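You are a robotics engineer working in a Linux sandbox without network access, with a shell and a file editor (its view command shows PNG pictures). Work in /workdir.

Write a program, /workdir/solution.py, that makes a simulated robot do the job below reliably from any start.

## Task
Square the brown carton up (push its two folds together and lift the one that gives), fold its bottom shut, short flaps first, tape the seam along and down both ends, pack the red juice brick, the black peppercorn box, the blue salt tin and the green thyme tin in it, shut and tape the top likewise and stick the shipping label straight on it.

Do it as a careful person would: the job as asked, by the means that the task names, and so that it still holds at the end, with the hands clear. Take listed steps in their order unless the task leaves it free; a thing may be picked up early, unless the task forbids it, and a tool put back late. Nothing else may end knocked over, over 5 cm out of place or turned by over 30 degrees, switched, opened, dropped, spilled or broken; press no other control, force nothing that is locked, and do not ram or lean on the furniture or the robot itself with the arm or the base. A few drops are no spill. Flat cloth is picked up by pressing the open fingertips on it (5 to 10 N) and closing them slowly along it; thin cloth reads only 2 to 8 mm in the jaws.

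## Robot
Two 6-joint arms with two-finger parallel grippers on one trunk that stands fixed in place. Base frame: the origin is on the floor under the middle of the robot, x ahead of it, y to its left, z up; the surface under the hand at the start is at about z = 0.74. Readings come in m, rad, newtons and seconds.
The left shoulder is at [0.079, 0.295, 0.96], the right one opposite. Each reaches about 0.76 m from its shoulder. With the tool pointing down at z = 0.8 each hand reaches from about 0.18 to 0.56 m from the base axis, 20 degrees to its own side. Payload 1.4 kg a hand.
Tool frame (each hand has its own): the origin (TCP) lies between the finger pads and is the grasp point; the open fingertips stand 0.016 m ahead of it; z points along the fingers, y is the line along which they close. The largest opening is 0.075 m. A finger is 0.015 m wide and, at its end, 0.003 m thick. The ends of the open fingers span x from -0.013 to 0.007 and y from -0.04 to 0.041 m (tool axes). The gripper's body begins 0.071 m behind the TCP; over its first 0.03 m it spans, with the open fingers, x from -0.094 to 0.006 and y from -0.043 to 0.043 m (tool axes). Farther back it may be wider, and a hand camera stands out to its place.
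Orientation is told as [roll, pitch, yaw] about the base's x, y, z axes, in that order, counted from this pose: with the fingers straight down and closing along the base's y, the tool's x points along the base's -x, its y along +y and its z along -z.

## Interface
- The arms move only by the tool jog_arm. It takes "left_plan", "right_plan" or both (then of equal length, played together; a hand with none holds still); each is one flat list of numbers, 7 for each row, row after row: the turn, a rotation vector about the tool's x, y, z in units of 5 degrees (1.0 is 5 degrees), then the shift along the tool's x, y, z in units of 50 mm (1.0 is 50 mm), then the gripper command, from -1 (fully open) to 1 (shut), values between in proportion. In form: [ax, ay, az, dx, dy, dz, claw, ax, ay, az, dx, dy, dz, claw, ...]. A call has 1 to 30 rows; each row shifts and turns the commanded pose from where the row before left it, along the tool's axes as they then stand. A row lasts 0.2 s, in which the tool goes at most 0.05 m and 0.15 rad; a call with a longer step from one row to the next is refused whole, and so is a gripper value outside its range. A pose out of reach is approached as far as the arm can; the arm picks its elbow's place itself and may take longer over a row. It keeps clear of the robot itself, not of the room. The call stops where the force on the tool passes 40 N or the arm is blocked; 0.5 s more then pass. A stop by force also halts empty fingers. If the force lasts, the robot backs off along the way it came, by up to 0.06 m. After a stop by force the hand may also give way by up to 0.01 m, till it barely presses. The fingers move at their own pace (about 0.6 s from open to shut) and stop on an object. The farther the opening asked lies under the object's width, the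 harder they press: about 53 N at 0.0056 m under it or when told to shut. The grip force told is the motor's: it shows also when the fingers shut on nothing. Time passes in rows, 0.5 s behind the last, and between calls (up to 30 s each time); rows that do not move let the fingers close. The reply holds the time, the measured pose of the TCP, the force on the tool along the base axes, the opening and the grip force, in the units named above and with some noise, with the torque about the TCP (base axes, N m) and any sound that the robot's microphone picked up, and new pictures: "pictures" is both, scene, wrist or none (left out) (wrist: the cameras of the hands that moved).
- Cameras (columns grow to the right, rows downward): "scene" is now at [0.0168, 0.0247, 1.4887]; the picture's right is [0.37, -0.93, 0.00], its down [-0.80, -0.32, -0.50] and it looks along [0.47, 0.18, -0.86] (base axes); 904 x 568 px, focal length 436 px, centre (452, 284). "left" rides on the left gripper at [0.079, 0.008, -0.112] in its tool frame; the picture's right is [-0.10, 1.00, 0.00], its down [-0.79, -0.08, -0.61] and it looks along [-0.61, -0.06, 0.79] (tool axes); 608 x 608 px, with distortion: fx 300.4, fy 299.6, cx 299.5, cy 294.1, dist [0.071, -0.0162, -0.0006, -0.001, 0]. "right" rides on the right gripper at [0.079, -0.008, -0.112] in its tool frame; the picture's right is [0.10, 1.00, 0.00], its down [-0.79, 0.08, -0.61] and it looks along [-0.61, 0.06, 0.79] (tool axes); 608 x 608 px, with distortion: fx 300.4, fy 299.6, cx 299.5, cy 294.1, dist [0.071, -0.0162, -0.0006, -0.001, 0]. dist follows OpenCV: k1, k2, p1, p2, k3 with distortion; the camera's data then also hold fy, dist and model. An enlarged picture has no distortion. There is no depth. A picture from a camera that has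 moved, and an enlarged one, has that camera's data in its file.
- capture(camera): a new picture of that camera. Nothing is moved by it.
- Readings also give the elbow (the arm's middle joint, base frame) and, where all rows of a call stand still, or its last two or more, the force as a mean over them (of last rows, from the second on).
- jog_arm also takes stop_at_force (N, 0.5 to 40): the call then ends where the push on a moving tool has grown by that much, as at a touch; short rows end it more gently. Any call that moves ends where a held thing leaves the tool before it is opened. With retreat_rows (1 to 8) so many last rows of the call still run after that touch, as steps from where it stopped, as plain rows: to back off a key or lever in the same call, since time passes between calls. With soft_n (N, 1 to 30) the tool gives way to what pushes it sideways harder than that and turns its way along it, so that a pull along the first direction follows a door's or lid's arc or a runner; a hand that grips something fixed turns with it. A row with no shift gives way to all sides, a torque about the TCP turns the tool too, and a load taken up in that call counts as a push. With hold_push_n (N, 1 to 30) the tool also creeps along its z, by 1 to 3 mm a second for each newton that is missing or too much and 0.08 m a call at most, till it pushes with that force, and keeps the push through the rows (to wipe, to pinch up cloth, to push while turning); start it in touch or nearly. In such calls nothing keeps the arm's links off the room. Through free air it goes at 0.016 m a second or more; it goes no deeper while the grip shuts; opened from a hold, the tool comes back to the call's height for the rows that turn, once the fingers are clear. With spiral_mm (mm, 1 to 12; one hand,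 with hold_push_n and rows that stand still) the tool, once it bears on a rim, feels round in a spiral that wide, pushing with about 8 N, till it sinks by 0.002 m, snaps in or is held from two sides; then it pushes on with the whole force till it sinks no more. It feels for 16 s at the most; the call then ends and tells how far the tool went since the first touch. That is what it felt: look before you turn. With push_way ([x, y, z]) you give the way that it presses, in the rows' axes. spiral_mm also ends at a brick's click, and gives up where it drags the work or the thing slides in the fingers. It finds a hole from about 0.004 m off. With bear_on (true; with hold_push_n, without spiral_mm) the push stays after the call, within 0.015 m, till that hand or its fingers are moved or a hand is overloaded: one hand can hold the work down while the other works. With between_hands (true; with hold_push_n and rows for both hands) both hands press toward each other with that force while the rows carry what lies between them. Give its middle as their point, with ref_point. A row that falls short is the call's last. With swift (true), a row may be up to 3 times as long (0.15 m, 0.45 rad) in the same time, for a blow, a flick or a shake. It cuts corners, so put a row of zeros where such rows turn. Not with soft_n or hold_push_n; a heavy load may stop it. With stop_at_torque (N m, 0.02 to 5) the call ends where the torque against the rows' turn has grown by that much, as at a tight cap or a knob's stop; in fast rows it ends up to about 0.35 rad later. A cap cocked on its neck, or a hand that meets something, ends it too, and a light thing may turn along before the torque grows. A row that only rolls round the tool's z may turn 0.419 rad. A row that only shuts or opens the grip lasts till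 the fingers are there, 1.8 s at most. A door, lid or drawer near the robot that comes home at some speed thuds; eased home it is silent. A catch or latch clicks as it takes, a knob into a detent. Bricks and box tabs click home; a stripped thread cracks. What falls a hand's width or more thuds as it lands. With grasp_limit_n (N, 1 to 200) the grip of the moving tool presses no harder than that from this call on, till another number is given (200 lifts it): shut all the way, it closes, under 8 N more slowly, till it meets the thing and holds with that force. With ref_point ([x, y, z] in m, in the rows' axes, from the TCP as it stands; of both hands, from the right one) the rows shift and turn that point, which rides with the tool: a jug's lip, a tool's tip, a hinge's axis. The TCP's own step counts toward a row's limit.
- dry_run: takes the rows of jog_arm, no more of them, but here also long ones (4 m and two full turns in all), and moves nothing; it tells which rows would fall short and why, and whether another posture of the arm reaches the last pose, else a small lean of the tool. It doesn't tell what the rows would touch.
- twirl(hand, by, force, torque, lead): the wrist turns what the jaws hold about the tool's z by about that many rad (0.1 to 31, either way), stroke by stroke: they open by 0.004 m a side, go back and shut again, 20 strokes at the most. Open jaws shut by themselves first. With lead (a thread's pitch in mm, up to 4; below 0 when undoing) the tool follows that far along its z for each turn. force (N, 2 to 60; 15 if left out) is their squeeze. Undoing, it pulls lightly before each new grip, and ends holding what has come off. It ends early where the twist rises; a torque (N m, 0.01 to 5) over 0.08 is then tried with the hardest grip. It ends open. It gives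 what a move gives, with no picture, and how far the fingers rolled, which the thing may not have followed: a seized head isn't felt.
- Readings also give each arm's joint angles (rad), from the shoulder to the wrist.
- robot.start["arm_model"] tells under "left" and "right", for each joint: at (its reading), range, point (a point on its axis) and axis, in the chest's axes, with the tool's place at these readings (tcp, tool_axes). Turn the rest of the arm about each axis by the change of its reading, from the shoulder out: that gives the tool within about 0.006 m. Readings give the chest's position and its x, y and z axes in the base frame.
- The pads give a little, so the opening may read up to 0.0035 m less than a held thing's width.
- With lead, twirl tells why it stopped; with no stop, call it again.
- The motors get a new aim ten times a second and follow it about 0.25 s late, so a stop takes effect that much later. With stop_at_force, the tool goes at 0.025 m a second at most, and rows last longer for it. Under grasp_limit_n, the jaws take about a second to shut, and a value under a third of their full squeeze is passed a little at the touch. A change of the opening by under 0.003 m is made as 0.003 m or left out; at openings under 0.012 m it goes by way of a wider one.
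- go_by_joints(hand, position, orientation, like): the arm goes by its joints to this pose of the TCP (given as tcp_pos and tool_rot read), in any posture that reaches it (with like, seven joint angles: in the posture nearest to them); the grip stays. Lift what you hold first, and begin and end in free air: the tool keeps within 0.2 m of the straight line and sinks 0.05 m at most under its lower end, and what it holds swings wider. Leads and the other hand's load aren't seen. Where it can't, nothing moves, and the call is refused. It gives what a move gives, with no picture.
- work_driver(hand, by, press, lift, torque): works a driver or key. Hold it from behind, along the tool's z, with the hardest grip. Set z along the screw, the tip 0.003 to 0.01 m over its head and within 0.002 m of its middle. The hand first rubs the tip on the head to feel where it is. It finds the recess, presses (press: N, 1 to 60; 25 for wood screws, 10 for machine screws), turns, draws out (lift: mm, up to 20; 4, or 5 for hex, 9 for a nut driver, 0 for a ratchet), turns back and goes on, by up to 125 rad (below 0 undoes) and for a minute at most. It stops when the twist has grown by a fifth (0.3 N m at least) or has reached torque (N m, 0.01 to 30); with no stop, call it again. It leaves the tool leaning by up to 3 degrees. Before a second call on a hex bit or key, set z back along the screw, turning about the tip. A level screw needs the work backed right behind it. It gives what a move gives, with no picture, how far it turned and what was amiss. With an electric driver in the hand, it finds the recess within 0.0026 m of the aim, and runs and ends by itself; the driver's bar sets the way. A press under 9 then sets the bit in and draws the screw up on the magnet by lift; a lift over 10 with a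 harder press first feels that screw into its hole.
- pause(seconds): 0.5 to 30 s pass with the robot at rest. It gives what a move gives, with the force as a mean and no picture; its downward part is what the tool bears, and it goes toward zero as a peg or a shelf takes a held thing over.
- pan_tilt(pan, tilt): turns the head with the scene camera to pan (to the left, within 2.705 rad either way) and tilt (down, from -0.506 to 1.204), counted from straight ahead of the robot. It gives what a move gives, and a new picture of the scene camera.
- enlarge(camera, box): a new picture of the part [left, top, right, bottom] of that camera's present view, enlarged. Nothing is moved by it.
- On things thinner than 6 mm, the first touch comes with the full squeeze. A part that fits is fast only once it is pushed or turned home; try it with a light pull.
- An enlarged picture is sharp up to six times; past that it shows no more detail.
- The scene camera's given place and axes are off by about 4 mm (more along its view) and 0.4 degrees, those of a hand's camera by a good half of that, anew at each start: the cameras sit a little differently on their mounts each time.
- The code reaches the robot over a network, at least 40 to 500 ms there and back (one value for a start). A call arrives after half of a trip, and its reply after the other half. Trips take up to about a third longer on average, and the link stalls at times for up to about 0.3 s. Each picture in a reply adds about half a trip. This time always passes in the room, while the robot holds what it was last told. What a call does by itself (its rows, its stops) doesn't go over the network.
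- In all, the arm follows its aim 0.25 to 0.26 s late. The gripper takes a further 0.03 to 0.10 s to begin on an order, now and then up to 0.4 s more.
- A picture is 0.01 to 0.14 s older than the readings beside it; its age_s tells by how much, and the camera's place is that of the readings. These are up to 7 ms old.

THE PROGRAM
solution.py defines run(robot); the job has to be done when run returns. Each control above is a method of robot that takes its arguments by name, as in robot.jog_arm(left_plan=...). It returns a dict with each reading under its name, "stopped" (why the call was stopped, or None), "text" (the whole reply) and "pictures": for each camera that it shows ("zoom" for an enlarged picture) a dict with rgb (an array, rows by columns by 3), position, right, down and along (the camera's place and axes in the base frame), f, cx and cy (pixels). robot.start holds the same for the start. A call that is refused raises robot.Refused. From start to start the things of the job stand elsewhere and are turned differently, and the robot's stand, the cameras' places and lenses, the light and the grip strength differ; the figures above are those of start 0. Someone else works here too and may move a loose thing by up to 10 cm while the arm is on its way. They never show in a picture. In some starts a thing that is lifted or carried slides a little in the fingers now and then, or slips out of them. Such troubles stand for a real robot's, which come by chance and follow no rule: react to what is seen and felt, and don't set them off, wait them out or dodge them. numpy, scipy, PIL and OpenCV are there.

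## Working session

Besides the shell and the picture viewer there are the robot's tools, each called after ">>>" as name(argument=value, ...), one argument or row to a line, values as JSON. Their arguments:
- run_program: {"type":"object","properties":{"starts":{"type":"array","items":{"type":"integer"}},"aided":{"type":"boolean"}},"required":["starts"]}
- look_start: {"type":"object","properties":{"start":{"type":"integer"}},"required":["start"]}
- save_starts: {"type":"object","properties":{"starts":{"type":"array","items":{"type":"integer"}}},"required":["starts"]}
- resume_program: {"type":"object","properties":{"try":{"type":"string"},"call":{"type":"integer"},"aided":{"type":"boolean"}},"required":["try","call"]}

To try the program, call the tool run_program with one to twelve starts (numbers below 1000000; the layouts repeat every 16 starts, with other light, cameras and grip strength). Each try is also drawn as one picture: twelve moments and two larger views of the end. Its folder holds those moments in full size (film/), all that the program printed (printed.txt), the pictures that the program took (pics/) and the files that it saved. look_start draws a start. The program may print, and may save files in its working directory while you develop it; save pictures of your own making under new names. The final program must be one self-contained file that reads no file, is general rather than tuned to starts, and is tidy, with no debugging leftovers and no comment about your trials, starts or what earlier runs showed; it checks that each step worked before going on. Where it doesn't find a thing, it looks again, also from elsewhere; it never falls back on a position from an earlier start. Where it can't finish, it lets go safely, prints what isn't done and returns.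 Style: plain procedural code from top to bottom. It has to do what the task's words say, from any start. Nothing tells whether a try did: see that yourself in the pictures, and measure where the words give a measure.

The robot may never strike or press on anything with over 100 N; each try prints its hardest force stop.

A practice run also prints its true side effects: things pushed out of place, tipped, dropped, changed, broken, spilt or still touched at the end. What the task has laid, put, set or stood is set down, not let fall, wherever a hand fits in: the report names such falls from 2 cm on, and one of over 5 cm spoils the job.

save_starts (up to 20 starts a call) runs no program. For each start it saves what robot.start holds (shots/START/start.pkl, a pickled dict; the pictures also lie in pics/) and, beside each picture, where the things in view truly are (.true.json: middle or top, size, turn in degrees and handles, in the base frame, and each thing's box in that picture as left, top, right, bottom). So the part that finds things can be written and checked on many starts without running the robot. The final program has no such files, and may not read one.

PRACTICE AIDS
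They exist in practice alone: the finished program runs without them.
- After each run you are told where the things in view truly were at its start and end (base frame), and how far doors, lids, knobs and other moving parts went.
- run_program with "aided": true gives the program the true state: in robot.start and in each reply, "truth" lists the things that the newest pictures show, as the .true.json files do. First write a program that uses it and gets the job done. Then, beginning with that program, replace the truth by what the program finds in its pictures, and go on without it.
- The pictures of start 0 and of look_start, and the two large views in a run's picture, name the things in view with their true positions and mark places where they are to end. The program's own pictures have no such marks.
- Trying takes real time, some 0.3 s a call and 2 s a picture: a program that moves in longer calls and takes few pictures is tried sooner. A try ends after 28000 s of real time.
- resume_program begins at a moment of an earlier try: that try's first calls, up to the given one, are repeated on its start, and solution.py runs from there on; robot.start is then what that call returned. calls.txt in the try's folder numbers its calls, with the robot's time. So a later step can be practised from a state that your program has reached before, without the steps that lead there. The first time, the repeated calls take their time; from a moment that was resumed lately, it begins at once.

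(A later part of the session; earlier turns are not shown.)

```bash
cd /workdir; cat src/e_gun.py src/f_fold.py
```

```text
# ---- taking things, and the tape gun; its frame has x from the handle toward the roller, and z up where it lies
ROLLER, WEIGHT = V(0.1415, -0.0505, 0), V(0.02, -0.005, 0)
GUN_BALLS = np.array([(*(V(0.0345, 0.0075) + 0.027 * level(a * D)[:2]), 0, 0.035) for a in range(0, 360, 60)] + [(*ROLLER[:2], z, 0.013) for z in (-0.018, 0, 0.018)]
                     + [(0.128, -0.028, z, 0.007) for z in (-0.02, 0, 0.02)] + [(0.1, -0.025, -0.022, 0.012)] + [(x, -0.017, 0, 0.018) for x in (-0.14, -0.11, -0.08, -0.05)])
def take(hand, name, grip, width, size, force):
    """Bring the open hand over a thing, make sure with its camera that the thing is there, and grip it where it is so thick."""
    travel(hand, shifted(S['at'][name] @ grip, 0.08 * Z), width)
    if not check(name, [look(hand)], 0.012, 0.35): raise Failed('the %s is not where it was' % name)
    T = S['at'][name] @ grip; servo(hand, shifted(T, 0.04 * Z)); go(hand, T, speed=0.06); servo(hand, T, limit=5)
    if tip(hand)[2] - T[2, 3] > 0.006: raise Failed('the hand does not get down on the %s' % name)
    jaws(hand, 0, grasp_limit_n=force)
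    if abs(opening(hand) - size) > 0.007: raise Failed('the %s is not in the hand' % name)
    S['taken'][hand] = name, S['at'].pop(name), T; del S['things'][name]
    return T
def release(hand, width):
    S['load'][hand] = S['held'][hand] = S['taken'][hand] = None; jaws(hand, width, grasp_limit_n=200)
def put_back(hand):
    """Set what the hand holds down where it was taken; if it has slipped out, it will have to be searched for."""
    name, G, T = S['taken'][hand]; width = opening(hand)
    if width > 0.008: travel(hand, shifted(T, 0.08 * Z), speed=0.15); go(hand, shifted(T, 0.015 * Z)); servo(hand, shifted(T, 0.004 * Z), limit=5); S['load'][hand] = None; go(hand, T, speed=0.05)
    release(hand, min(width + 0.024, 0.075)); set_thing(name, G)
    if width > 0.008: go(hand, shifted(T, 0.08 * Z))
# The hand's poses in the gun's frame; in the first, which is for taping, the camera is on the roller's side.
GRIPS = [tool(lean, 0, camera, x, -0.017, 0) @ offset(0, 0, 0.018) for lean, camera, x in ((15, 0, -0.05), (15, 180, -0.06), (0, 180, -0.068), (28, 180, -0.055))]
def gun_reach(grip, *frames):
    options = ways(lambda: [shifted(grip, z * Z) for z in (0.08, 0)])
    return min(pick('right', G, options, 0.015, width=0.045, touch=['table'], skip=['gun', 'arm'])[1] for G in frames)
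def take_gun(grip):
    S['grip'] = grip; T = take('right', 'gun', grip, 0.055, 0.021, 200)
    carry('right', inv(grip), GUN_BALLS); S['load']['right'] = 3.8 * Z, at(inv(grip), WEIGHT)
    go('right', shifted(T, 0.08 * Z))
    gun('lifted')  # dev
def move_gun(G):
    """Lay the gun into this frame."""
    def carry_gun():
        take_gun(search(lambda grip: [gun_reach(grip, S['at']['gun'], G)], GRIPS, np.arange(4) * 0.02)[0])
        S['taken']['right'] = 'gun', G, G @ S['grip']; put_back('right')
    def there():
        park(); locate('gun')
        return norm((S['at']['gun'] - G)[:3, 3]) < 0.02 and norm((S['at']['gun'] - G)[:3, 0]) < 0.15
    if not np.allclose(G, S['at']['gun']): persist(carry_gun, there)
def gun_spot(ratings, otherwise):
    """The best frame for the gun that leaves the work these ratings; one from which it can't be taken for taping is rated otherwise."""
    now = S['at']['gun']
    def rate(G):
        set_thing('gun', G); yield 1 if G is now else clearance(S['things']['gun'], 'gun') / 0.015
        yield max(gun_reach(GRIPS[0], G), otherwise)
        yield max(gun_reach(grip, now, G) for grip in GRIPS)
        yield max(gun_reach(grip, S['home']['gun'], G) for grip in GRIPS)
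        yield from ratings()
    points = spread_over(S['at']['table'] @ offset(0, -0.15, 0.029), V(0.305, 0.28), 0.025)
    spots = [frame(rz(turn * D + heading(p - BASE['right'])), p) @ offset(*-WEIGHT) for p in points if norm(p - BASE['right']) < 0.62 for turn in range(-110, 111, 15)]
    G, rating = search(rate, [now] + spots, [0] + [0.25 - 0.5 * min(norm(at(T, GUN_BALLS[:, :3]) - V(0.43, -0.05, TABLE)).min(), 0.4) for T in spots]); set_thing('gun', now)
    P('  gun spot', np.round(G[:2, 3], 3), round(heading(G[:3, 0]) / D), round(rating, 2), 'ready', round(gun_reach(GRIPS[0], G), 1))  # dev
    return G
def clear_gun():
    """Lay the gun where it is out of the way while the carton is opened."""
    things = dict(S['things']); del S['things']['gun']; goal, rating, in_the_way = plan_room(opening_rating, *opening_spots())
    for name in in_the_way: del S['things'][name]
    P('  opening', np.round(goal[:2, 3], 3), round(heading(goal[:3, 0]) / D), round(rating, 2), in_the_way)  # dev
    def ratings():
        yield from (r + 1 - rating for r in opening_rating(goal))
        yield sheet_path(sheet(), goal)[1]
    G = gun_spot(ratings, 0.6); S['things'] = things; move_gun(G)
def gun(tag):  # dev
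    g=truth().get('red tape gun');G=pose('right')@inv(S['grip']);E=inv(G)
    P('   gun',tag,'off',(np.round(at(E,g['centre'])*1e3),round(g['yaw']-heading(G[:3,0])/D),g['tilt']) if g else None,'F',np.round(felt('right',at(inv(S['grip']),ROLLER)),1),'o',opening('right'))
# ---- carrying the carton by a flap
def upper_end(K): return int(K[2, 2] > 0)
def carton_path(K, goal):
    """The carton's frames on its way between two places, just clear of the table, and a rating of the room that it has."""
    shape = S['skew'], S['flaps']
    path = [K] + [shifted(resting(between(K, goal, t), *shape), 0.02 * Z) for t in np.linspace(0, 1, 7)] + [goal]
    return path, min([clearance(panels(T, *shape)) for T in path[2::2]] + [inside(at(goal, CORNERS * V(0.065, 0.04, 0.03)))]) / 0.02
def carry_ways(goal, end):
    """The best pinch of each hand on each flap of one end, for the carton's way to this frame."""
    K = S['K']; skew, flaps = S['skew'], S['flaps']; boards = panels(np.eye(4), skew, flaps); path, room = carton_path(K, goal)
    frames = np.array([K] + path + [goal]); moving = stages([(T, skew, flaps) for T in frames])
    for k in range(4 + 4 * end, 8 + 4 * end):
        F, half = boards[k]
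        def way(*how):
            T = pinch(half[0], *how); back = shifted(T, -0.05 * T[:3, 2])
            return F @ np.array([back] + [T] * len(path) + [back])
        options = ways(way, (1, -1), (45, 60, 30, 75, 15, 90, 0, 105, -15), (0, 0.025, 0.05), (1, -1))
        for hand in HANDS:
            poses, rating = pick(hand, frames, options, 0.012, width=0.03, skip=['arm'], carton=moving[:k] + moving[k + 1:])
            yield poses, min(room, rating) - 0.1 * (flaps[end, k % 4] > -20 * D), hand
def move_carton(goal, end):
    """Pinch a flap of one end, and carry the carton to this frame."""
    (near, grip, *way, down, off), _, hand = best(max(carry_ways(goal, end), key=lambda w: w[1]))[0]
    P('  move', hand, np.round(goal[:3, 3], 3), round(heading(goal[:3, 0]) / D), round(_, 2))  # dev
    travel(hand, near, 0.045); go(hand, grip, speed=0.06); servo(hand, grip, limit=4); grab_flap(hand)
    go(hand, *way); go(hand, down, speed=0.05); servo(hand, down, limit=5); jaws(hand, 0.03)
    loc(np.eye(4), 'down')  # dev
    set_carton(goal, S['skew'], S['flaps']); go(hand, off, speed=0.06)
def standing(x, y, turn, end):
    """The frame of the carton standing with this end up."""
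    return resting(frame(rz(turn) @ rx(np.pi * (1 - end)), V(x, y, 1)), S['skew'], S['flaps'])
# ---- folding the flaps of the upper end
def hinge(K, i, way=1):
    """The frame at the middle of an upper flap's hinge: z up, and x inward, or outward for the other way."""
    T, half = panels(K, S['skew'])[i]
    return frame(rz(heading(-way * T[:3, 2])), T[:3, 3] + half[1] * Z)
def on_flap(angle, pitch, roll, camera, side, r, width):
    """The pose, in a hinge's frame, in which the outer finger's pad bears on the flap at this angle; the fingers lean inward by pitch, along the hinge by roll."""
    R = ry(-pitch * D) @ rx(roll * D) @ aim_axes(0, 0, camera * D)
    return frame(R, r * V(np.sin(angle), 0, np.cos(angle)) + BOARD / 2 * V(-np.cos(angle), 0, np.sin(angle)) + side * Y + np.sign(R[0, 1]) * R[:, 1] * width / 2)
def sweep(hand, K, i, states, width, r, pitches, rolls, sides, other=None, away=V(-0.04, 0, 0.07), sense=1):
    """The best way for this hand's outer pad to follow an upper flap through these states of the flaps, and its rating."""
    angles = [sense * f[upper_end(K), i] for f in states]
    def way(pitch, roll, side, camera):
        T = [on_flap(a, p, roll, camera, side, r, width) for a, p in zip(angles, np.linspace(*pitch, len(angles)))]
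        return [shifted(T[0], V(-0.03, 0, 0.015))] + T + [shifted(T[-1], away)]
    moving = stages([(K, S['skew'], f) for f in [states[0], *states, states[-1]]])
    return pick(hand, hinge(K, i, sense), ways(way, pitches, rolls, sides, (90, -90)), 0.008, width=width, touch=['carton'], tips=12, skip=['arm'] * (other is None), carton=moving,
                other=None if other is None else ik(OTHER[hand], other)[0])
def sides(K, flaps): return sorted(flaps, key=lambda i: -hinge(K, i)[1, 3])
def states(flaps, end, which, *rows): return [turned(flaps, end, dict(zip(which, np.array(row) * D))) for row in rows]
def follow(K, jobs, steps, hold=None, sense=1):
    """Let each hand lead its flap through these states; a job is the flap, the way, the jaws' opening and the force."""
    end = upper_end(K)
    for k, f in enumerate(steps):
        aims = {}
        for hand, (i, W, width, force) in jobs.items():
            H = hinge(K, i, sense); F = H[:3, :3] @ V(np.cos(f[end, i]), 0, -sense * np.sin(f[end, i])) * min(force, 1 + 2 * k)
            aims[hand] = bear(hand, W[k + 1], F, -np.sign(W[k + 1][:3, 1] @ H[:3, 0]) * Y * width / 2)
            if hold is not None: aims[OTHER[hand]] = bear(OTHER[hand], hold, -F * V(1, 1, 0) - 7 * Z)
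        play(aims, 0.07)
        loc(K, 'fold')  # dev
        if any(norm(felt(hand)) > 16 or dot(W[k + 1][:3, 3] - tip(hand), -Z) > 0.025 for hand, (i, W, *_) in jobs.items()): raise Failed('a flap is stuck')
def long_flaps(end, degrees): return some_flaps(end, (0, 2), degrees)
def ends(K): return sorted((1, 3), key=lambda i: hinge(K, i)[0, 3])
ROLLS = (0, 15, -15, 30, -30, 45, -45)
def crease_way(hand, K, flaps, i):
    """The best way for this hand to pinch an upper flap and turn it halfway in, and then to press it on down with one finger."""
    end = upper_end(K); angles = np.r_[np.linspace(flaps[end, i] / D, 54, 5), 66, 78, 88]
    def way(roll, side, camera, last):
        T = [on_flap(a * D, p, roll, camera, side, 0.056, 0.035 * (a > 55)) for a, p in zip(angles, np.r_[-angles[:5], np.linspace(-54, last, 4)[1:]])]
        return [T[0] @ offset(0, 0, -0.045)] + T + [shifted(T[-1], V(-0.03, 0, 0.09))]
    moving = stages([(K, S['skew'], turned(flaps, end, {i: a * D})) for a in [angles[0], *angles, 45]])
    return *pick(hand, hinge(K, i), ways(way, ROLLS + (60, -60), (0, 0.02, -0.02, 0.04, -0.04), (90, -90), (-15, 0, -30)), 0.012, width=0.035, touch=['carton'], tips=12, skip=['arm'], carton=moving), hand
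def crease_flap(i):
    """Fold an upper flap in with one hand, which presses the carton on the table meanwhile, and let it spring back."""
    K = S['K']; (near, grip, *way, away), _, hand = best(max((crease_way(hand, K, S['flaps'], i) for hand in HANDS), key=lambda w: w[1]))[0]
    turn_flap(hand, hinge(K, i), near, grip, way[:4], 0.04)
    for T in way[4:]:
        push(hand, T, -5 * Z, widths={hand: 0.035})
        loc(K, 'press')  # dev
    play({hand: bear(hand, way[:3:-1])}, 0.08); go(hand, away)
    set_carton(K, S['skew'], turned(S['flaps'], upper_end(K), {i: 43 * D}))
def crease(i):
    end = upper_end(S['K'])
    persist(lambda: crease_flap(i), lambda: measure(4, some_flaps(end, [i], 12)) and S['flaps'][end, i] > 28 * D)
def locking_ways(K, flaps):
    end = upper_end(K); near, far = ends(K); long = sides(K, (0, 2))[0]; a, b = flaps[end, [near, far]] / D
    steps = states(flaps, end, (near, far), (a, b), (65, b + 3), (80, b + 10), (92, 68), (92, 82), (92, 92))
    way = np.sign(hinge(K, far)[:3, 1] @ hinge(K, long)[:3, 0])
    R, rating = sweep('right', K, far, steps, 0.075, 0.067, [(p, 0) for p in (0, -15)], -way * V(20, 25, 15, 10), [way * 0.025], away=0.1 * Z); yield R, rating, steps
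    L, rating = sweep('left', K, near, steps, 0.03, 0.05, [(p, p) for p in (45, 55, 35)], ROLLS, way * V(0.012, 0.022), R[-3:-1]); yield L, rating, steps
    steps = [turned(steps[-1], end, {long: a}) for a in np.linspace(flaps[end, long], 75 * D, 7)]
    L, rating = sweep('left', K, long, steps, 0.035, 0.055, [(p, p) for p in (45, 55, 35, 20)], ROLLS, (0, 0.015, -0.015), R[-2]); yield L, rating, steps
def lock_short_flaps():
    """Hold both short flaps down with the right hand's open fingers, and fold a long flap over them."""
    K = S['K']; end = upper_end(K); near, far = ends(K); long = sides(K, (0, 2))[0]
    (R, _, short), (L, _, _), (M, _, first) = best(*locking_ways(K, S['flaps']))
    travel('right', R[0], 0.075); travel('left', L[0], 0.03); servo('right', shifted(R[1], hinge(K, far)[:3, :3] @ V(-0.008, 0, 0.008)))
    follow(K, {'left': (near, L, 0.03, 5), 'right': (far, R, 0.075, 3)}, short)
    push('right', R[-2], -7 * Z); go('left', L[-1]); set_carton(K, S['skew'], first[0])
    loc(K, 'held')  # dev
    travel('left', M[0], 0.035); follow(K, {'left': (long, M, 0.035, 4)}, first[:-1], R[-2])
    go('right', R[-1]); park('right'); H = hinge(K, long)[:3, :3]
    push('left', [M[-2], shifted(M[-2], H @ V(0.002, 0, -0.016))], -7 * Z)
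    loc(K, 'over')  # dev
    go('left', M[-2], M[-3], M[-1])
    set_carton(K, S['skew'], turned(short[-1], end, {long: 40 * D, near: 86 * D, far: 86 * D}))
def breaking_way(hand, K, flaps, i):
    """The best way for this hand to pinch a long flap and turn it far enough in to break its crease."""
    end = upper_end(K); angles = np.linspace(min(flaps[end, i] / D, 25), 44, 5)
    def way(roll, side, camera):
        T = [on_flap(a * D, -a, roll, camera, side, 0.056, 0) for a in (*angles, 24)]
        return [T[0] @ offset(0, 0, -0.045)] + T + [T[-1] @ offset(0, 0, -0.05)]
    moving = stages([(K, S['skew'], turned(flaps, end, {i: a * D})) for a in (angles[0], *angles, 24, 24)])
    return *pick(hand, hinge(K, i), ways(way, ROLLS + (60, -60), (0, 0.04, -0.04, 0.07, -0.07), (90, -90)), 0.01, width=0.015, touch=['carton'], tips=12, skip=['arm'], carton=moving), hand
def turn_flap(hand, H, near, grip, way, lever):
    """Pinch a flap and turn it in about its hinge H, pressing the carton on the table meanwhile."""
    travel(hand, near, 0.04); go(hand, grip, speed=0.06); servo(hand, grip, limit=4); grab_flap(hand)
    for T in way:
        push(hand, T, -7 * Z, point=at(inv(T), at(H, lever, 0, 0)))
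        loc(S['K'], 'turn')  # dev
def break_crease():
    K = S['K']; right = sides(K, (0, 2))[1]; (near, grip, *way, back, away), _, hand = best(max((breaking_way(hand, K, S['flaps'], right) for hand in HANDS), key=lambda w: w[1]))[0]
    turn_flap(hand, hinge(K, right), near, grip, way, 0.06); push(hand, back, -2 * Z); jaws(hand, 0.02); go(hand, away)
    set_carton(K, S['skew'], turned(S['flaps'], upper_end(K), {right: 22 * D}))
def shutting_ways(K, flaps):
    end = upper_end(K); left, right = sides(K, (0, 2))
    steps = [turned(flaps, end, {left: a}) for a in np.linspace(flaps[end, left], 90 * D, 4)]
    L, rating = sweep('left', K, left, steps, 0.02, 0.05, [(p, 10) for p in (25, 10)], (0, 12, -12, 24, -24), (0, -0.02, 0.02, -0.04, 0.04)); yield L, rating, steps
    steps = [turned(steps[-1], end, {right: a}) for a in np.linspace(flaps[end, right], 90 * D, 7)]
    R, rating = sweep('right', K, right, steps, 0.03, 0.052, [(p, p) for p in (45, 55, 35)], ROLLS, (0, 0.015, -0.015, 0.03, -0.03), L[-2]); yield R, rating, steps
def shut_long_flaps():
    """Hold the carton by the long flap that is down, and fold the other."""
    K = S['K']; end = upper_end(K); left, right = sides(K, (0, 2)); (L, _, first), (R, _, second) = best(*shutting_ways(K, S['flaps']))
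    travel('left', L[0], 0.02); follow(K, {'left': (left, L, 0.02, 7)}, first); set_carton(K, S['skew'], second[0])
    travel('right', R[0], 0.03); follow(K, {'right': (right, R, 0.03, 6)}, second, L[-2])
    go('right', R[-3], R[-4], R[-1]); go('left', L[-3], L[-4], L[-1])
    set_carton(K, S['skew'], turned(second[-1], end, {left: 45 * D, right: 45 * D}))
def shut_end():
    """Fold the upper end shut, short flaps first."""
    end = upper_end(S['K']); left = sides(S['K'], (0, 2))[0]
    for i in ends(S['K']): crease(i)
    mark('creased%d' % end)  # dev
    persist(lock_short_flaps, lambda: measure(1, some_flaps(end, [left], 10)) and S['flaps'][end, left] > 22 * D)
    mark('locked%d' % end)  # dev
    persist(break_crease, lambda: measure(1, long_flaps(end, 5)), strict=True)
    persist(shut_long_flaps, lambda: measure(1, long_flaps(end, 8)) and S['flaps'][end, [0, 2]].min() > 28 * D, strict=True)
# ---- turning the carton over
def clasp(side, way, along):
    """A pose in the carton's frame with the open fingertips on a long wall; the fingers slant a little toward a heading in that wall."""
    z = V(np.cos(way * D), 0, np.sin(way * D)) * np.sin(14 * D) - side * np.cos(14 * D) * Y
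    return frame(axes(z, side * Y), V(along, side * (WIDTH / 2 + BOARD + 0.001), 0.01))
def tipping_ways(spot):
    """The carton's way to this place, and on over its far end; and each hand's best clasp for that."""
    K = S['K']; ahead = np.sign(K[0, 0]); square = frame(rz(heading(spot[:3, 0]) - heading(ahead * K[:3, 0])) @ K[:3, :3], V(*spot[:2, 3], K[2, 3]))
    path, room = carton_path(square, resting(square @ frame(ry(-ahead * 90 * D), 0 * Z), S['skew'], S['flaps'])); yield path[-1], room
    for hand, side in zip(HANDS, np.sign(K[1, 1]) * V(1, -1)):
        def way(toward):
            T = clasp(side, toward, -0.03 * ahead); back = shifted(T, side * 0.03 * Y); W = [G @ T for G in path]
            return [frame(W[0][:3, :3], at(K, p[:3, 3])) for p in (back, T)] + W + [path[-1] @ back]
        yield pick(hand, np.eye(4), ways(way, range(0, 360, 10)), 0.012, width=0.04, skip=['arm', 'carton'])
def tip_over():
    """Take the carton between both hands by its long walls, and lay it on its far end."""
    places = list(itertools.product(np.arange(0.37, 0.52, 0.03), (0, 0.02, -0.02), V(0, 3, -3, 6, -6) * D))
    spot, rating = make_room(lambda T: (r for _, r in tipping_ways(T)), [place(*p) for p in places], [norm(V(x - 0.43, y)) + abs(t) / 2 for x, y, t in places])
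    (goal, _), (L, _), (R, _) = best(*tipping_ways(spot))
    P('  tip', np.round(spot[:2, 3], 3), rating)  # dev
    def hold(k, force, speed=0.08):
        F = force * unit((L[k] - R[k])[:3, 3]); play({'left': bear('left', L[k], -F), 'right': bear('right', R[k], F)}, speed)
        loc(np.eye(4), k)  # dev
    travel('left', L[0], 0.04); travel('right', R[0], 0.04)
    for hand, W in zip(HANDS, (L, R)): servo(hand, between(W[0], W[1], 0.5))
    hold(1, 5, 0.03); hold(2, 6, 0.04); hold(2, 9)
    if abs(norm(tip('left') - tip('right')) - WIDTH - 2 * BOARD) > 0.015: raise Failed('the carton is not between the hands')
    for k in range(3, len(L) - 1): hold(k, 9)
    hold(-2, 0, 0.03); play({'left': bear('left', L[-1]), 'right': bear('right', R[-1])}, 0.06)
    set_carton(goal, S['skew'], S['flaps'])
```

```bash
cd /workdir; cat src/g_tape.py src/h_pack.py src/i_label.py src/j_run.py src/z_dev.py
```

```text
# ---- taping
END = LENGTH / 2 + BOARD
def seam(K):
    """The frame on the middle of the upper seam: x along it toward the robot, z up."""
    return frame(rz(heading(-np.sign(K[0, 0]) * K[:3, 0])), K[:3, 3] + (HEIGHT / 2 + BOARD) * Z)
def gun_pose(p, tilt):
    """The hand's pose in the seam's frame, with the gun's roller at this place and its handle tilted forward."""
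    R = ry(tilt * D) @ np.column_stack([-Z, -X, Y])
    return frame(R, p - R @ ROLLER) @ (S['grip'] if S['held']['right'] is not None else GRIPS[0])
def roller(H): return at(inv(H) @ pose('right') @ inv(S['grip']), ROLLER)
def press_roller(H, p, tilt, force, hold):
    """Bring the roller to this place with this force, while the left hand holds the carton against it; gives the force still wanting."""
    F = H[:3, :3] @ force; point = at(inv(S['grip']), ROLLER); aims = {'right': bear('right', H @ gun_pose(p, tilt), F, point)}
    if hold is not None: aims['left'] = bear('left', hold, -0.8 * F * V(1, 1, 0) - 16 * Z)
    r = play(aims, 0.05)
    P('  roller', np.round(roller(H), 3), np.round(p, 3), round(tilt), np.round(force, 1), np.round(H[:3, :3].T @ felt('right', point), 1), 'L', np.round(at(inv(H), tip('left')), 3), re.findall('heard.*', r['text'])); show()  # dev
def wanting(H, error):
    """The force that moves the roller by this much."""
    J = H[:3, :3].T @ jacobian('right', joints('right'), at(inv(S['grip']), ROLLER))[:3]
    return np.linalg.solve(J / STIFF @ J.T, error)
def roll(H, into, step, goal, tilt, hold):
    """Roll along a face of the carton in steps, keeping to the seam's line, till the roller has come as far as goal."""
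    start = roller(H); way = unit(step); force = 6 * into + V(0.7, 0, 2) * way; free = 1 - np.abs(into)
    for _ in range(30):
        left = goal - dot(roller(H), way)
        if left < 0.003: return
        p = roller(H) * V(1, 0, 1) + way * min(left, norm(step)); press_roller(H, p, tilt(p), force, hold)
        if dot(roller(H) - start, into) > 0.02: raise Failed('the roller has run off the carton')
        force = 6 * into + free * np.clip(force + V(0.6, 0.4, 0.6) * wanting(H, free * (p - roller(H))), V(-3, -2, -5), V(3, 2, 5))
    raise Failed('the roller is stuck')
def hover(H, p, tilt, hold, near):
    """Bring the roller to this place through the air."""
    force = 0 * Z
    for _ in range(5):
        press_roller(H, p, tilt, force, hold)
        if (np.abs(p - roller(H)) < near).all(): return force
        force = force + 0.8 * wanting(H, p - roller(H))
    return force
def taping_ways(K, flaps):
    """The right hand's way with the gun, and the left hand's holds on the near end and on the far end of the seam."""
    H = seam(K); carton = panels(K, S['skew'], turned(flaps, upper_end(K), dict.fromkeys(range(4), 90 * D))); held = S['held']['right']; r = END + 0.012
    way = [gun_pose(V(x, 0, z), tilt) for x, z, tilt in ((-r - 0.035, -0.047, 3), (-r, 0.022, 3), (0.06 - r, 0.012, 3), (0, 0.012, 20), (r, 0.012, 52), (r, -0.055, 52), (r, -0.055, 25), (r + 0.03, 0.045, 25))]
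    if held is None: carry('right', inv(GRIPS[0]), GUN_BALLS)
    rated = [pick('right', H, ways(lambda: way), 0.012, width=0.022, skip=['carton', 'arm'])]; Q = ik('right', H @ np.array(way))[0]
    for other, rise, places, sides, towards in ((Q[:3], 0.07, (0.07, 0.08, 0.06), [0], [180]), (Q[4:7], 0.035, (-0.04, -0.07, -0.01, 0.02), (0, -0.018, -0.036), range(60, 241, 30))):
        options = ways(lambda x, y, lean, toward, camera: [tool(lean, toward, camera, x, y, z) for z in (rise, 0)], places, sides, (20, 12), towards, (180, 0))
        rated.append(pick('left', H, options, 0.015, width=0.06, touch=['carton'], other=other, carton=carton))
    S['held']['right'] = held
    return rated
def hold_long_flaps(H, hold):
    """Catch both long flaps with the left hand's open fingers, and press them shut."""
    K = S['K']; end = upper_end(K); first = np.clip(S['flaps'][end, [0, 2]].min(), 35 * D, 70 * D)
    on_both = lambda angle, width, more=0: shifted(hold, ((WIDTH - width) / 2 / np.tan(angle) + more) * Z)
    travel('left', on_both(first, 0.075, 0.035), 0.075); servo('left', on_both(first, 0.075, 0.022))
    for a, width, force in ((first, 0.075, 2), ((first + 70 * D) / 2, 0.064, 6), (72 * D, 0.05, 10), (90 * D, 0.044, 16)):
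        push('left', on_both(a, width), -force * Z, widths={'left': width})
        loc(H, round(a / D))  # dev
    if at(inv(H), tip('left'))[2] > 0.008: raise Failed('the long flaps do not shut')
    set_carton(K, S['skew'], turned(S['flaps'], end, dict.fromkeys(range(4), 90 * D)))
def lift_off(hand, T, away=0.06 * Z): push(hand, T, 0 * Z, 0.1); go(hand, shifted(T, away))
def tape():
    """Roll the gun up the far wall, along the seam and down the near wall, and cut the tape."""
    H = seam(S['K']); A = H[:3, :3]; _, ((_, hold), _), ((above, far_hold), _) = best(*taping_ways(S['K'], S['flaps']))
    hold_long_flaps(H, hold); p = V(-END - 0.012, 0, -0.047); upright = lambda p: 3; S['heard'] = ''
    travel('right', H @ gun_pose(p - 0.035 * X, 3), speed=0.15); servo('right', H @ gun_pose(p - 0.012 * X, 3))
    press_roller(H, p, 3, 6 * X, hold); roll(H, X, 0.008 * Z, -0.014, upright, hold); far = roller(H)[0]; near = far + 2 * END + 0.022
    press_roller(H, roller(H), 3, 0.5 * X + 1.5 * Z, hold); hover(H, V(far, 0, 0.022), 3, hold, V(0.02, 0.02, 0.005))
    force = hover(H, V(far + 0.022, 0, 0.02), 3, hold, V(0.005, 0.006, 0.01)); press_roller(H, V(far + 0.022, 0, 0.011), 3, force * X - 6 * Z, hold)
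    if roller(H)[2] < -0.003: raise Failed('the roller has missed the top')
    roll(H, -Z, 0.014 * X, far + 0.06, upright, hold); press_roller(H, roller(H), 3, -8 * Z, None); lift_off('left', hold, A @ V(0.02, 0, 0.06)); park('left')
    roll(H, -Z, 0.014 * X, near - 0.028, lambda p: np.interp(p[0], (-0.04, END - 0.02), (3, 52)), None); top = roller(H)[2]
    hold = far_hold; travel('left', above, 0.05); go('left', hold); push('left', hold, -16 * Z)
    hover(H, V(near, 0, top), 52, hold, V(0.004, 0.01, 0.01)); hover(H, V(near, 0, top - 0.026), 52, hold, V(0.008, 0.005, 0.005))
    press_roller(H, V(near - 0.004, 0, top - 0.026), 52, -6 * X, hold); roll(H, -X, -0.009 * Z, 0.063 - top, lambda p: 52, hold); p = roller(H)
    P(S['heard'])  # dev
    whole = 'snap' not in S['heard'] and S['heard'].count('rip') >= 8; S['heard'] = ''
    for tilt in (44, 36, 29, 22):
        press_roller(H, p, tilt, -4 * X, hold)
        if 'snap' in S['heard']: break
    press_roller(H, p + 0.03 * X, tilt, 0 * X, hold); go('right', H @ gun_pose(p + V(0.03, 0, 0.1), tilt)); lift_off('left', hold)
    if not whole: raise Failed('the tape has not run from end to end')
def tape_seam():
    """Take the gun from its place, tape the upper seam, and put the gun back."""
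    end = upper_end(S['K']); S['taped'] = False
    def run_tape():
        locate('gun')
        if gun_reach(GRIPS[0], S['at']['gun']) < 0.6: move_gun(gun_spot(lambda: [clearance(S['things']['carton']) / 0.1], -2))
        take_gun(GRIPS[0]); tape(); S['taped'] = True; park('left'); put_back('right')
    persist(run_tape, lambda: measure(1, long_flaps(end, 8)) and S['taped'] and S['flaps'][end, [0, 2]].min() > 78 * D)
# ---- packing
FLOOR = TABLE + 2 * BOARD + 0.001
SLOTS = {'red juice brick': (-0.05, 0.034), 'black peppercorn box': (-0.05, -0.034), 'blue salt tin': (0.035, 0.034), 'green thyme tin': (0.035, -0.034)}
def bending_ways(K, flaps, i, angle):
    boards = panels(K, S['skew'], flaps); F, half = boards.pop(8 + (i + 2) % 4); sense = np.sign(angle)
    steps = [turned(flaps, 1, {i: a}) for a in np.linspace(flaps[1, i], angle * D, 9)]
    def way(*how):
        T = pinch(half[0], *how)
        return [shifted(T, -0.05 * T[:3, 2]), T]
    R, rating = pick('right', F, ways(way, (1, -1), (120, 105, 135), half[0] - V(0.012, 0.027), (1, -1)), 0.012, width=0.03, skip=['arm'], carton=boards); yield R, rating, steps
    pitches = [(p, q) for p in (55, 45) for q in (40, 50)] if sense > 0 else [(p, q) for p in (0, -10, -20, -30) for q in (-20, -30)]
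    L, rating = sweep('left', K, i, steps, 0.02, 0.058, pitches, ROLLS, (0, -0.02, 0.02), R, V(-0.04, 0, 0.13) if i % 2 else V(0, 0, 0.09), sense); yield L, rating, steps
def bend_flap(i, angle):
    """Hold the carton by the opposite top flap, and bend this one to this angle, from which it springs back."""
    K = S['K']; ((above, hold), _, steps), (L, _, _) = best(*bending_ways(K, S['flaps'], i, angle))
    travel('right', above, 0.03); go('right', hold, speed=0.06); servo('right', hold, limit=4); grab_flap('right')
    travel('left', L[0], 0.02); follow(K, {'left': (i, L, 0.02, 5 if i % 2 else 7)}, steps, hold, np.sign(angle))
    go('left', L[-3], L[-4], L[-5], L[-1]); push('right', hold, 0 * Z); jaws('right', 0.03); go('right', above)
    set_carton(K, S['skew'], turned(steps[-1], 1, {i: min(angle, 0) / 2 * D}))
def bend(i, angle):
    persist(lambda: bend_flap(i, angle), lambda: measure(1, some_flaps(1, [i], 10)) and (S['flaps'][1, i] < -25 * D if angle < 0 else S['flaps'][1, i] > -15 * D))
def item_grip(half, lean, turn):
    """The hand's pose in an item's frame: the jaws close along its y, on its upper part."""
    return frame(rz(turn * D), 0 * Z) @ tool(lean, 0, 180, (half[0] - half[1]) * 0.5, 0, half[2] - 0.02)
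def item_balls(half): return np.column_stack([np.vstack([CORNERS, CORNERS[::2] * V(1, 0, 1), CORNERS[::2] * V(0, 1, 1)]) * (half - 0.006), np.full(16, 0.006)])
def jaws_for(half): return min(2 * half[1] + 0.022, 0.075)
LEANS = 0, 8, 15, 22, -8, 32
def taking_way(name, G, lean):
    """The best way down onto this item in this frame, with the fingers leaning so far."""
    half = S['things'][name][0][1]; turns = range(0, 360, 20) if abs(half[0] - half[1]) < 0.001 else (0, 180)
    return pick('left', G, ways(lambda t: [shifted(item_grip(half, lean, t), z * Z) for z in (0.08, 0)], turns), 0.008, width=jaws_for(half), skip=[name])
def take_item(name, lean):
    G, half = S['things'][name][0]; (_, grip), _ = best(taking_way(name, G, lean))[0]
    take('left', name, inv(G) @ grip, jaws_for(half), 2 * half[1], 10); carry('left', inv(item_grip(half, lean, 0)), item_balls(half)); S['load']['left'] = Z, 0 * Z
    go('left', shifted(pose('left'), 0.08 * Z))
def move_item(name, work):
    """Set an item down on a free spot, far from the place of the work."""
    def carry_item():
        locate(name); G, half = S['things'][name][0]; lean = search(lambda a: [taking_way(name, G, a)[1]], LEANS, np.arange(6) * 0.02)[0]
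        def rate(T):
            yield min(inside(T[:3, 3]) - 0.04, clearance([(shifted(T, half[2] * Z), half)], name) - 0.02) / 0.03
            yield from (taking_way(name, T, lean)[1], taking_way(name, T, 8)[1])
        spots = [frame(rz(heading(p - BASE['left'])), p) for p in spread_over(S['at']['table'] @ offset(0, 0, half[2]), TOP[1], 0.025) if 0.22 < norm((p - BASE['left'])[:2]) < 0.52 and p[0] > 0.2]
        goal = search(rate, spots, [0.5 - min(norm((T - work)[:2, 3]), 0.5) for T in spots])[0]; (_, down), _ = best(taking_way(name, goal, lean))[0]
        P('  item', name, np.round(G[:2, 3], 3), np.round(goal[:2, 3], 3), lean)  # dev
        take_item(name, lean); S['taken']['left'] = name, down @ inv(S['taken']['left'][2]) @ S['taken']['left'][1], down; put_back('left')
    def seen():
        park(); locate(name)
        return True
    persist(carry_item, seen, strict=True)
def plan_room(rate, choices, prices):
    """The best choice, its rating, and the items that have to be moved for it, if that helps much."""
    choice, rating = search(rate, choices, prices); items = {name: S['things'].pop(name) for name in ITEMS if name in S['things'] and rating < 0.75}; in_the_way = []
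    other, better = search(rate, choices, prices) if items else (choice, rating)
    if better > rating + 0.25:
        choice, rating = other, better
        for name in items:
            S['things'][name] = items[name]
            if search(rate, [choice], [0])[1] < rating - 0.15: in_the_way.append(name); del S['things'][name]
    S['things'].update(items)
    return choice, rating, in_the_way
def make_room(rate, choices, prices):
    """The best of these frames for the carton and its rating, with the items moved out of its way."""
    choice, rating, in_the_way = plan_room(rate, choices, prices)
    for name in in_the_way: move_item(name, choice)
    return choice, rating
def packing_ways(name, lean):
    """The best way to take this item with the fingers leaning so far, and to set it into the carton."""
    G, half = S['things'][name][0]; K = S['K']; grip = item_grip(half, lean, 0)
    yield taking_way(name, G, lean)
    def way(tilt, pitch, turn, du):
        T = frame(rx(tilt * D) @ ry(pitch * D) @ rz(turn * D), V(*SLOTS[name], FLOOR - TABLE + half[2] + 0.015) + du * X) @ grip; entry = tool(15, 0, 180, -0.06, 0, 0.215)
        over = shifted(T, V(0, -T[1, 2] * 0.03, 0.04))
        return [entry, tool(15, 0, 180, -0.02, 0, 0.16), between(tool(15, 0, 180, -0.02, 0, 0.16), over, 0.6), over, T]
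    options = ways(way, np.sign(SLOTS[name][1]) * V(12, 17, 22), (0, 6, -6, 12), (0, 10, -10), (0, 0.006, -0.006)); carry('left', inv(grip), item_balls(half))
    rated = pick('left', place(*K[:2, 3], heading(np.sign(K[0, 0]) * K[:3, 0])), options, 0.01, width=2 * half[1] + 0.008, skip=[name]); carry('left', None, None)
    yield rated
def put_in(name):
    """Take an item gently with the left hand, and set it down in its corner of the carton."""
    locate(name); lean, rating = search(lambda a: (r for _, r in packing_ways(name, a)), LEANS, np.arange(6) * 0.02)
    _, (way, _) = best(*packing_ways(name, lean)); G, half = S['things'][name][0]; held = inv(item_grip(half, lean, 0))
    take_item(name, lean); travel('left', way[0], speed=0.15); go('left', way[1]); servo('left', way[1], 1); go('left', *way[2:4], speed=0.08); servo('left', way[3], limit=6)
    go('left', shifted(way[4], -0.008 * Z), speed=0.05); T = pose('left') @ held
    loc(np.eye(4), name)  # dev
    if T[2, 3] > FLOOR + half[2] + 0.022 or opening('left') < half[1]: raise Failed('the %s does not get to the bottom' % name)
    release('left', 2 * half[1] + 0.01); S['packed'].append(name)
    S['things'].setdefault('packed', []).append(box(frame(rz(heading(T[:3, 0])), V(*T[:2, 3], FLOOR + half[2])), *2 * half))
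    go('left', *way[::-1])
    P('   item', TR[name], np.round(T[:3, 3], 3))  # dev
def pack():
    """Spread the top flaps that are in the way, put the items in, and raise the near flap again."""
    near = ends(S['K'])[0]; S['packed'] = []
    bend(sides(S['K'], (0, 2))[0], -85); bend(near, -110)
    mark('spread')  # dev
    for name in SLOTS: persist(lambda: put_in(name), lambda: measure() and name in S['packed'])
    del S['things']['packed']
    mark('filled')  # dev
    bend(near, 55)
# ---- the label
def label_grip(lean, camera, x=0.0, z=0.0):
    """A pose in the label's frame with the jaws on its near end."""
    return tool(lean, 0, camera, 0.016 - LABEL[0] / 2 + x, 0, z)
def label_spot():
    """The frame that the label is to have on the left half of the top."""
    return seam(S['K']) @ frame(rz(np.pi), -0.032 * Y)
def label_ways(camera):
    """The left hand's ways to peel the label off and to lay it down, far end first."""
    free = LABEL[0] - 0.016; peel = (-0.045, 0), (0, 0), (-0.005, 0.03), (-0.03, 0.09)
    lay = [(free - np.sqrt(free ** 2 - min(z, 0.05) ** 2), z) for z in (0.075, 0.05, 0.035, 0.02, 0.006)] + [(-0.04, 0.015)]
    yield pick('left', S['at']['label'], ways(lambda lean: [label_grip(lean, camera, *p) for p in peel], (70, 65, 60, 52)), 0.01, width=0.03, touch=['label'])
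    yield pick('left', label_spot(), ways(lambda lean: [label_grip(lean, camera, *p) for p in lay], (62, 56, 50)), 0.006, width=0, touch=['carton'])
def dabs(*places):
    """The right hand's poses over and on these places of the label."""
    options = ways(lambda lean, toward, camera: [tool(lean, toward, camera, x, y, z) for x, y in places for z in (0.025, 0)], (12, 5), (90, 45, 0, 135), range(0, 360, 45))
    return best(pick('right', label_spot(), options, 0.015, width=0.03, touch=['carton']))[0][0].reshape(-1, 2, 4, 4)
def lay_label():
    """Peel the label off its feeder, lay it on the carton, and hold it there while the fingers let go."""
    locate('label'); S['things']['label'].pop()
    ((near, grip, *lift), _), ((above, *lay, off), _) = best(*label_ways(search(lambda camera: (r for _, r in label_ways(camera)), (90, -90), (0, 0.01))[0]))
    travel('left', near, 0.03); servo('left', near); was = S['at']['label']
    if not check('label', [close_up(was[:3, 3], 0.1)], 0.012, 0.5) or norm((S['at']['label'] - was)[:3, 3]) > 0.006: raise Failed('the label is not where it was')
    S['things']['label'].pop(); go('left', grip, speed=0.05); servo('left', grip, limit=5); jaws('left', 0); go('left', *lift, speed=0.06)
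    lab('lifted')  # dev
    if opening('left') < 0.0002: raise Failed('the label is not in the hand')
    carry('left', np.eye(4), np.array([(x, 0, z, 0.03) for x in (-0.015, 0.015) for z in (0.04, 0.07)])); travel('left', above, speed=0.15); carry('left', None, None); servo('left', above)
    lab('above')  # dev
    go('left', *lay, speed=0.04); servo('left', lay[-1], limit=5); (over, hold), = dabs((0.035, 0))
    lab('laid')  # dev
    travel('right', over, 0.03); servo('right', shifted(hold, 0.012 * Z)); push('right', hold, -6 * Z)
    play({'left': bear('left', shifted(lay[-1], 0.004 * Z))}, widths={'left': 0.014}); go('left', off, speed=0.04); park('left'); lift_off('right', hold, 0.03 * Z)
    lab('free')  # dev
def label_lies():
    """Look whether the label lies straight on the top."""
    measure(); goal = label_spot(); T, share = refine([close_up(goal[:3, 3], 0.14)], 'white', KINDS['label'][3], goal, 0.02)
    P('  label lies', round(share, 2), np.round(at(inv(goal), T[:3, 3]), 3), round(heading((inv(goal) @ T)[:3, 0]) / D, 1))  # dev
    return share > 0.5 and norm((T - goal)[:3, 0]) < 10 * D
def stick_label():
    persist(lay_label, label_lies); spots = dabs(*[(x, y) for x in (0.035, 0, -0.035) for y in (0.015, -0.015)]); travel('right', spots[0][0], 0.03)
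    for over, on in spots: go('right', over); push('right', on, -5 * Z); push('right', over, 0 * Z)
    lab('dabbed')  # dev
    if not label_lies(): raise Failed('the label does not lie straight')
def lab(tag):  # dev
    T = label_spot(); t = truth().get('shipping label')
    P('   label', tag, t and (np.round(at(inv(T), t['centre']), 3), round(t['yaw'] + 90 - heading(T[:3, 0]) / D), t['tilt'], t['foot_top_z']), 'tip', np.round(at(inv(T), tip('left')), 3), np.round(felt('left'), 1), opening('left'))
# ---- the job
def work_rating(K):
    """How well the upper end can be folded and taped with the carton in this frame."""
    end = upper_end(K); flaps = S['flaps']; creased = turned(flaps, end, {1: 48 * D, 3: 48 * D}); locked = turned(flaps, end, {1: 86 * D, 3: 86 * D, sides(K, (0, 2))[0]: 40 * D})
    yield from (way[1] for way in taping_ways(K, locked))
    yield from (way[1] + 0.3 for way in [*[crease_way('right', K, flaps, i) for i in (1, 3)], *itertools.islice(locking_ways(K, creased), 2)])
    yield from (way[1] + 0.7 for way in shutting_ways(K, locked))
def stand(end):
    """Stand the carton where the hands can work on it, with this end up."""
    spots = np.array(list(itertools.product((0.415, 0.4, 0.43), np.arange(-0.085, 0.06, 0.02), (162, 157, 167) + (-18, -23, -13) * end)))
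    prices = 3 * norm(spots[:, :2] - V(0.415, -0.045)) + np.abs(spots[:, 2] % 180 - 162) / 150
    def rate(K):
        yield carton_path(S['K'], K)[1]
        yield from work_rating(K)
        yield max(way[1] for way in carry_ways(K, end)) + 0.1
    goal, rating = make_room(rate, [standing(x, y, turn * D, end) for x, y, turn in spots], prices)
    def there(): return measure(4, 6) and S['K'][2, 2] * (2 * end - 1) > 0.7 and norm((S['K'] - goal)[:3, 3]) < 0.02 and norm((S['K'] - goal)[:3, 0]) < 7 * D
    persist(lambda: move_carton(goal, end), there)
def turn_over():
    persist(tip_over, lambda: measure(1, 6) and abs(S['K'][2, 2]) < 0.7)
    mark('tipped')  # dev
    stand(1)
STEPS = [('finding the things', survey), ('clearing the gun out of the way', clear_gun), ('squaring the carton up', square_up), ('standing it bottom up', lambda: stand(0)),
         ('folding the bottom', shut_end), ('taping the bottom', tape_seam), ('turning the carton over', turn_over), ('packing', pack), ('folding the top', shut_end), ('taping the top', tape_seam),
         ('sticking the label on', stick_label), ('putting the gun back', lambda: move_gun(S['home']['gun']))]
def run(robot):
    begin(robot)
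    first = restore()  # dev
    for k, (name, step) in enumerate(STEPS):
        if k < first or k > LAST: continue  # dev
        S['step'] = k; P('BEGIN', name, S['n'], round(S['last']['t']))  # dev
        trouble = attempt(step)
        if trouble:
            let_go(); attempt(park); print('Stopped, as %s. Not done: %s.' % (trouble, ', '.join(name for name, _ in STEPS[k:])))
            P('FAILED', name, trouble)  # dev
            return
        S['step'] = k + 1; mark('s%d' % (k + 1))  # dev
    P('DONE')  # dev
# ---- practice only
WHICH = []
def why(hand, poses, enough, skip=(), force=None, **kw):
    q, m = ik(hand, np.array(poses)); names = list(S['things']) + ['arm']; out = {'reach': (round(m.min(), 2), int(m.argmin()), np.round(q[m.argmin()], 1).tolist())} if m.min() < enough * 10 else {}
    for n in names + ['self']:
        g = gap(hand, q, skip=[k for k in names if k != n or k in skip], **kw)
        if g.min() < enough: out[n] = (round(g.min(), 3), int(g.argmin()))
    return str(out).replace('np.float64', '')
TR = {}
def truth():
    T = {t['name'].replace('brown carton ', ''): t for t in S['last'].get('truth', [])}; TR.update(T)
    return T
def show(tag=''):
    T = truth(); c = T.get('brown carton')
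    P('   T', tag, (c['centre'], c['yaw'], c['tilt']) if c else None, ' '.join('%s:%.0f' % (''.join(w[0] for w in n.split()), t['now']) for n, t in sorted(T.items()) if abs(t.get('now', 0)) > 2 and n not in ('back wall',)))
def true_frame(name): return frame(rz(TR[name]['yaw'] * D), TR[name]['centre'])
MARKS = {}
def mark(name):
    MARKS[name] = pickle.dumps(({k: v for k, v in S.items() if k not in ('robot', 'last')}, TR)); P('MARK', name, S['n'])
    pickle.dump(MARKS, open('marks.pkl', 'wb'))
def restore():
    import base64, zlib
    truth()
    if 'STATE' not in globals(): return 0
    s, t = pickle.loads(zlib.decompress(base64.b64decode(STATE[1]))); S.update(s); TR.update(t); S['sent'] = s.get('sent', dict(s['aim']))
    return S['step']
LAST = 99
import pickle
np.set_printoptions(suppress=True, precision=4, linewidth=200)
LOG = []
def P(*a):
    if not LOG: LOG.append(open('log.txt', 'w'))
    print(*a, file=LOG[0], flush=True)
def loc(C,tag):
    show(tag);P('      ',*['%s %s %s'%(h[0],np.round(at(inv(C),tip(h)),3),np.round(C[:3,:3].T@felt(h),1)) for h in HANDS])
def draw(pic,solids,name):
    im=np.ascontiguousarray(pic['rgb'].astype(np.uint8)[:,:,::-1]);im[pic['hidden']>0,0]=140
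    for group in solids:
        for u in outline(pic,group)[3]: cv2.circle(im,tuple(int(a) for a in u),1,(255,255,0),-1)
    cv2.imwrite(name,im)
def report(tag,pic=None):
    T,h=S['things']['carton'][0];c=truth().get('brown carton')
    P('  ==',tag,'front wall err',c and np.round((T[:3,3]-c['centre'])*1e3),'K',np.round(S['K'][:3,3],3),'long axis %.1f skew %.1f'%(heading(S['K'][:3,0])/D,S['skew']/D),np.round(S['flaps']/D).astype(int).tolist());show()
    if pic is not None: draw(pic,[solids(S['things']['carton'])],'fit_%03d.jpg'%S['n'])
def versus(name,T,tag=''):
    t=TR.get({'gun': 'red tape gun', 'label': 'shipping label', 'carton': 'brown carton'}.get(name, name))
    e=t and wrap(heading(T[:3,0])-t['yaw']*D-np.pi/2*(name in ('label','carton')))
    P('  at',name.split()[0],tag,np.round(T[:3,3],3),round(heading(T[:3,0])/D),*(('err',np.round((T[:3,3]-t['centre'])*1e3).astype(int),0 if 'tin' in name else round((wrap(2*e)/2 if name in ITEMS else e)/D,1)) if t else ()))
```

```bash
cd /workdir; cat mk.py sq.sh lg.sh; grep -h "== measured" runs/08[5-9]*/log.txt runs/090*/log.txt | awk '{print $3}' | sort -n | tr '\n' ' '; echo; grep -n "UNREACH\|TROUBLE\|!!" runs/090_start22/log.txt | head -30 | cut -c1-200
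```

```text
import sys,pickle,base64,zlib,glob
files=[a for a in sys.argv[1:] if a.endswith('.py')];rest=[a for a in sys.argv[1:] if not a.endswith('.py')]
src=''.join(open(f).read() for f in files)
if rest:
    d=glob.glob('runs/'+rest[0]+'*')[0];m=pickle.load(open(d+'/marks.pkl','rb'))[rest[1]]
    src+='\nSTATE=%r\n'%((rest[1],base64.b64encode(zlib.compress(m))),);print(d,'call',pickle.loads(m)[0]['n'])
open('solution.py','w').write(src)
# sq.sh run_start from [width]: one-line digest
sh lg.sh $1 "$2" 400 | sed 's/^ T \([^ ]*\) (\[\([^]]*\)\], \([-0-9]*\).0, \([0-9]*\)) */\1 \3,\4 /; s/^ T \([^ ]*\) None */\1 /; s/ rw:[0-9]*//; s/== measured/M/; s/front wall err.* K/K/; s/long axis //; s/\[\[.*//; s/; the commanded.*//' | grep -vE '^ T |^ ft|^\(' | tr '\n' '|' | cut -c1-${3:-1500}; echo
# lg.sh run_start from-pattern [lines] [grep -v pattern]
grep -vE "${4:-^(#|      |  chose|  shares|sync|left_|  search)}" runs/$1/log.txt | sed -n "/$2/,\$p" | sed 's/  */ /g; s/np.float64//g; s/\[ /[/g; s/ \]/]/g' | cut -c1-170 | head -${3:-40}
0.06 0.06 0.07 0.20 0.20 0.38 0.39 0.40 0.42 0.46 0.55 0.59 0.61 0.63 0.64 0.65 0.68 0.71 0.71 0.72 0.72 0.73 0.73 0.74 0.74 0.75 0.75 0.77 0.77 0.78 0.78 0.79 0.79 0.79 0.80 0.80 0.80 0.80 0.80 0.80 0.80 0.80 0.81 0.81 0.81 0.81 0.81 0.81 0.81 0.81 0.82 0.82 0.82 0.82 0.82 0.83 0.83 0.83 0.84 0.84 0.84 0.85 0.85 0.85 0.85 0.85 0.86 0.86 0.86 0.86 0.86 0.86 0.87 0.87 0.87 0.87 0.88 0.88 0.88 0.88 0.88 0.88 0.88 0.88 0.88 0.88 0.88 0.89 0.89 0.89 0.89 0.89 0.89 0.89 0.89 0.89 0.89 0.89 0.90 0.90 0.90 0.90 0.90 0.90 0.90 0.90 0.90 0.90 0.90 0.90 0.90 0.90 0.90 0.90 0.90 0.90 0.90 0.91 0.91 0.91 0.91 0.91 0.91 0.91 0.91 0.91 0.91 0.92 0.92 0.92 0.92 0.92 0.92 0.92 0.92 0.92 0.92 0.92 0.92 0.93 0.93 0.93 0.93 0.93 0.93 0.93 0.94 0.94 0.94 0.94 0.94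 0.94 0.94 0.95 0.95 0.95 0.95 0.95 0.95 0.95 0.95 0.95 0.95 0.95 0.95 0.95 0.95 0.95 0.96 0.96 0.96 0.96 0.96 0.96 0.96 0.96 0.96 0.96 0.96 0.96 0.96 0.96 0.96 0.96 0.96 0.96 0.96 0.96 0.96 0.96 0.96 0.96 0.96 0.97 0.97 0.97 0.97 0.97 0.97 0.97 0.97 0.97 0.97 0.97 0.97 0.97 0.97 0.97 0.97 0.97 0.97 0.97 0.97 0.97 0.97 0.97 0.97 0.97 0.97 0.97 0.97 0.97 0.97 0.97 0.97 0.97 0.97 0.97 0.97 0.97 0.97 0.98 0.98 0.98 0.98 0.98 0.98 0.98 0.98 0.98 0.98 0.98 0.98 0.98 0.98 0.98 0.98 
115:!! stopped in row 6 (right hand): the force on the tool passed its limit at 40 N (the readings are from after the stop); the commanded pose is now the measured one
117:TROUBLE stopped in row 6 (right hand): the force on the tool passed its limit at 40 N (the readings are from after the stop); the commanded pose is now the measured one
159:!! stopped in row 6 (right hand): the force on the tool passed its limit at 40 N (the readings are from after the stop); the commanded pose is now the measured one
161:TROUBLE stopped in row 6 (right hand): the force on the tool passed its limit at 40 N (the readings are from after the stop); the commanded pose is now the measured one
205:!! stopped in row 6 (right hand): the force on the tool passed its limit at 40 N (the readings are from after the stop); the commanded pose is now the measured one
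207:TROUBLE stopped in row 6 (right hand): the force on the tool passed its limit at 40 N (the readings are from after the stop); the commanded pose is now the measured one
248:!! stopped in row 2 (right hand): the force on the tool passed its limit at 40 N (the readings are from after the stop); the commanded pose is now the measured one
250:TROUBLE stopped in row 2 (right hand): the force on the tool passed its limit at 40 N (the readings are from after the stop); the commanded pose is now the measured one
273:TROUBLE stopped in row 2 (right hand): the force on the tool passed its limit at 40 N (the readings are from after the stop); the commanded pose is now the measured one
```

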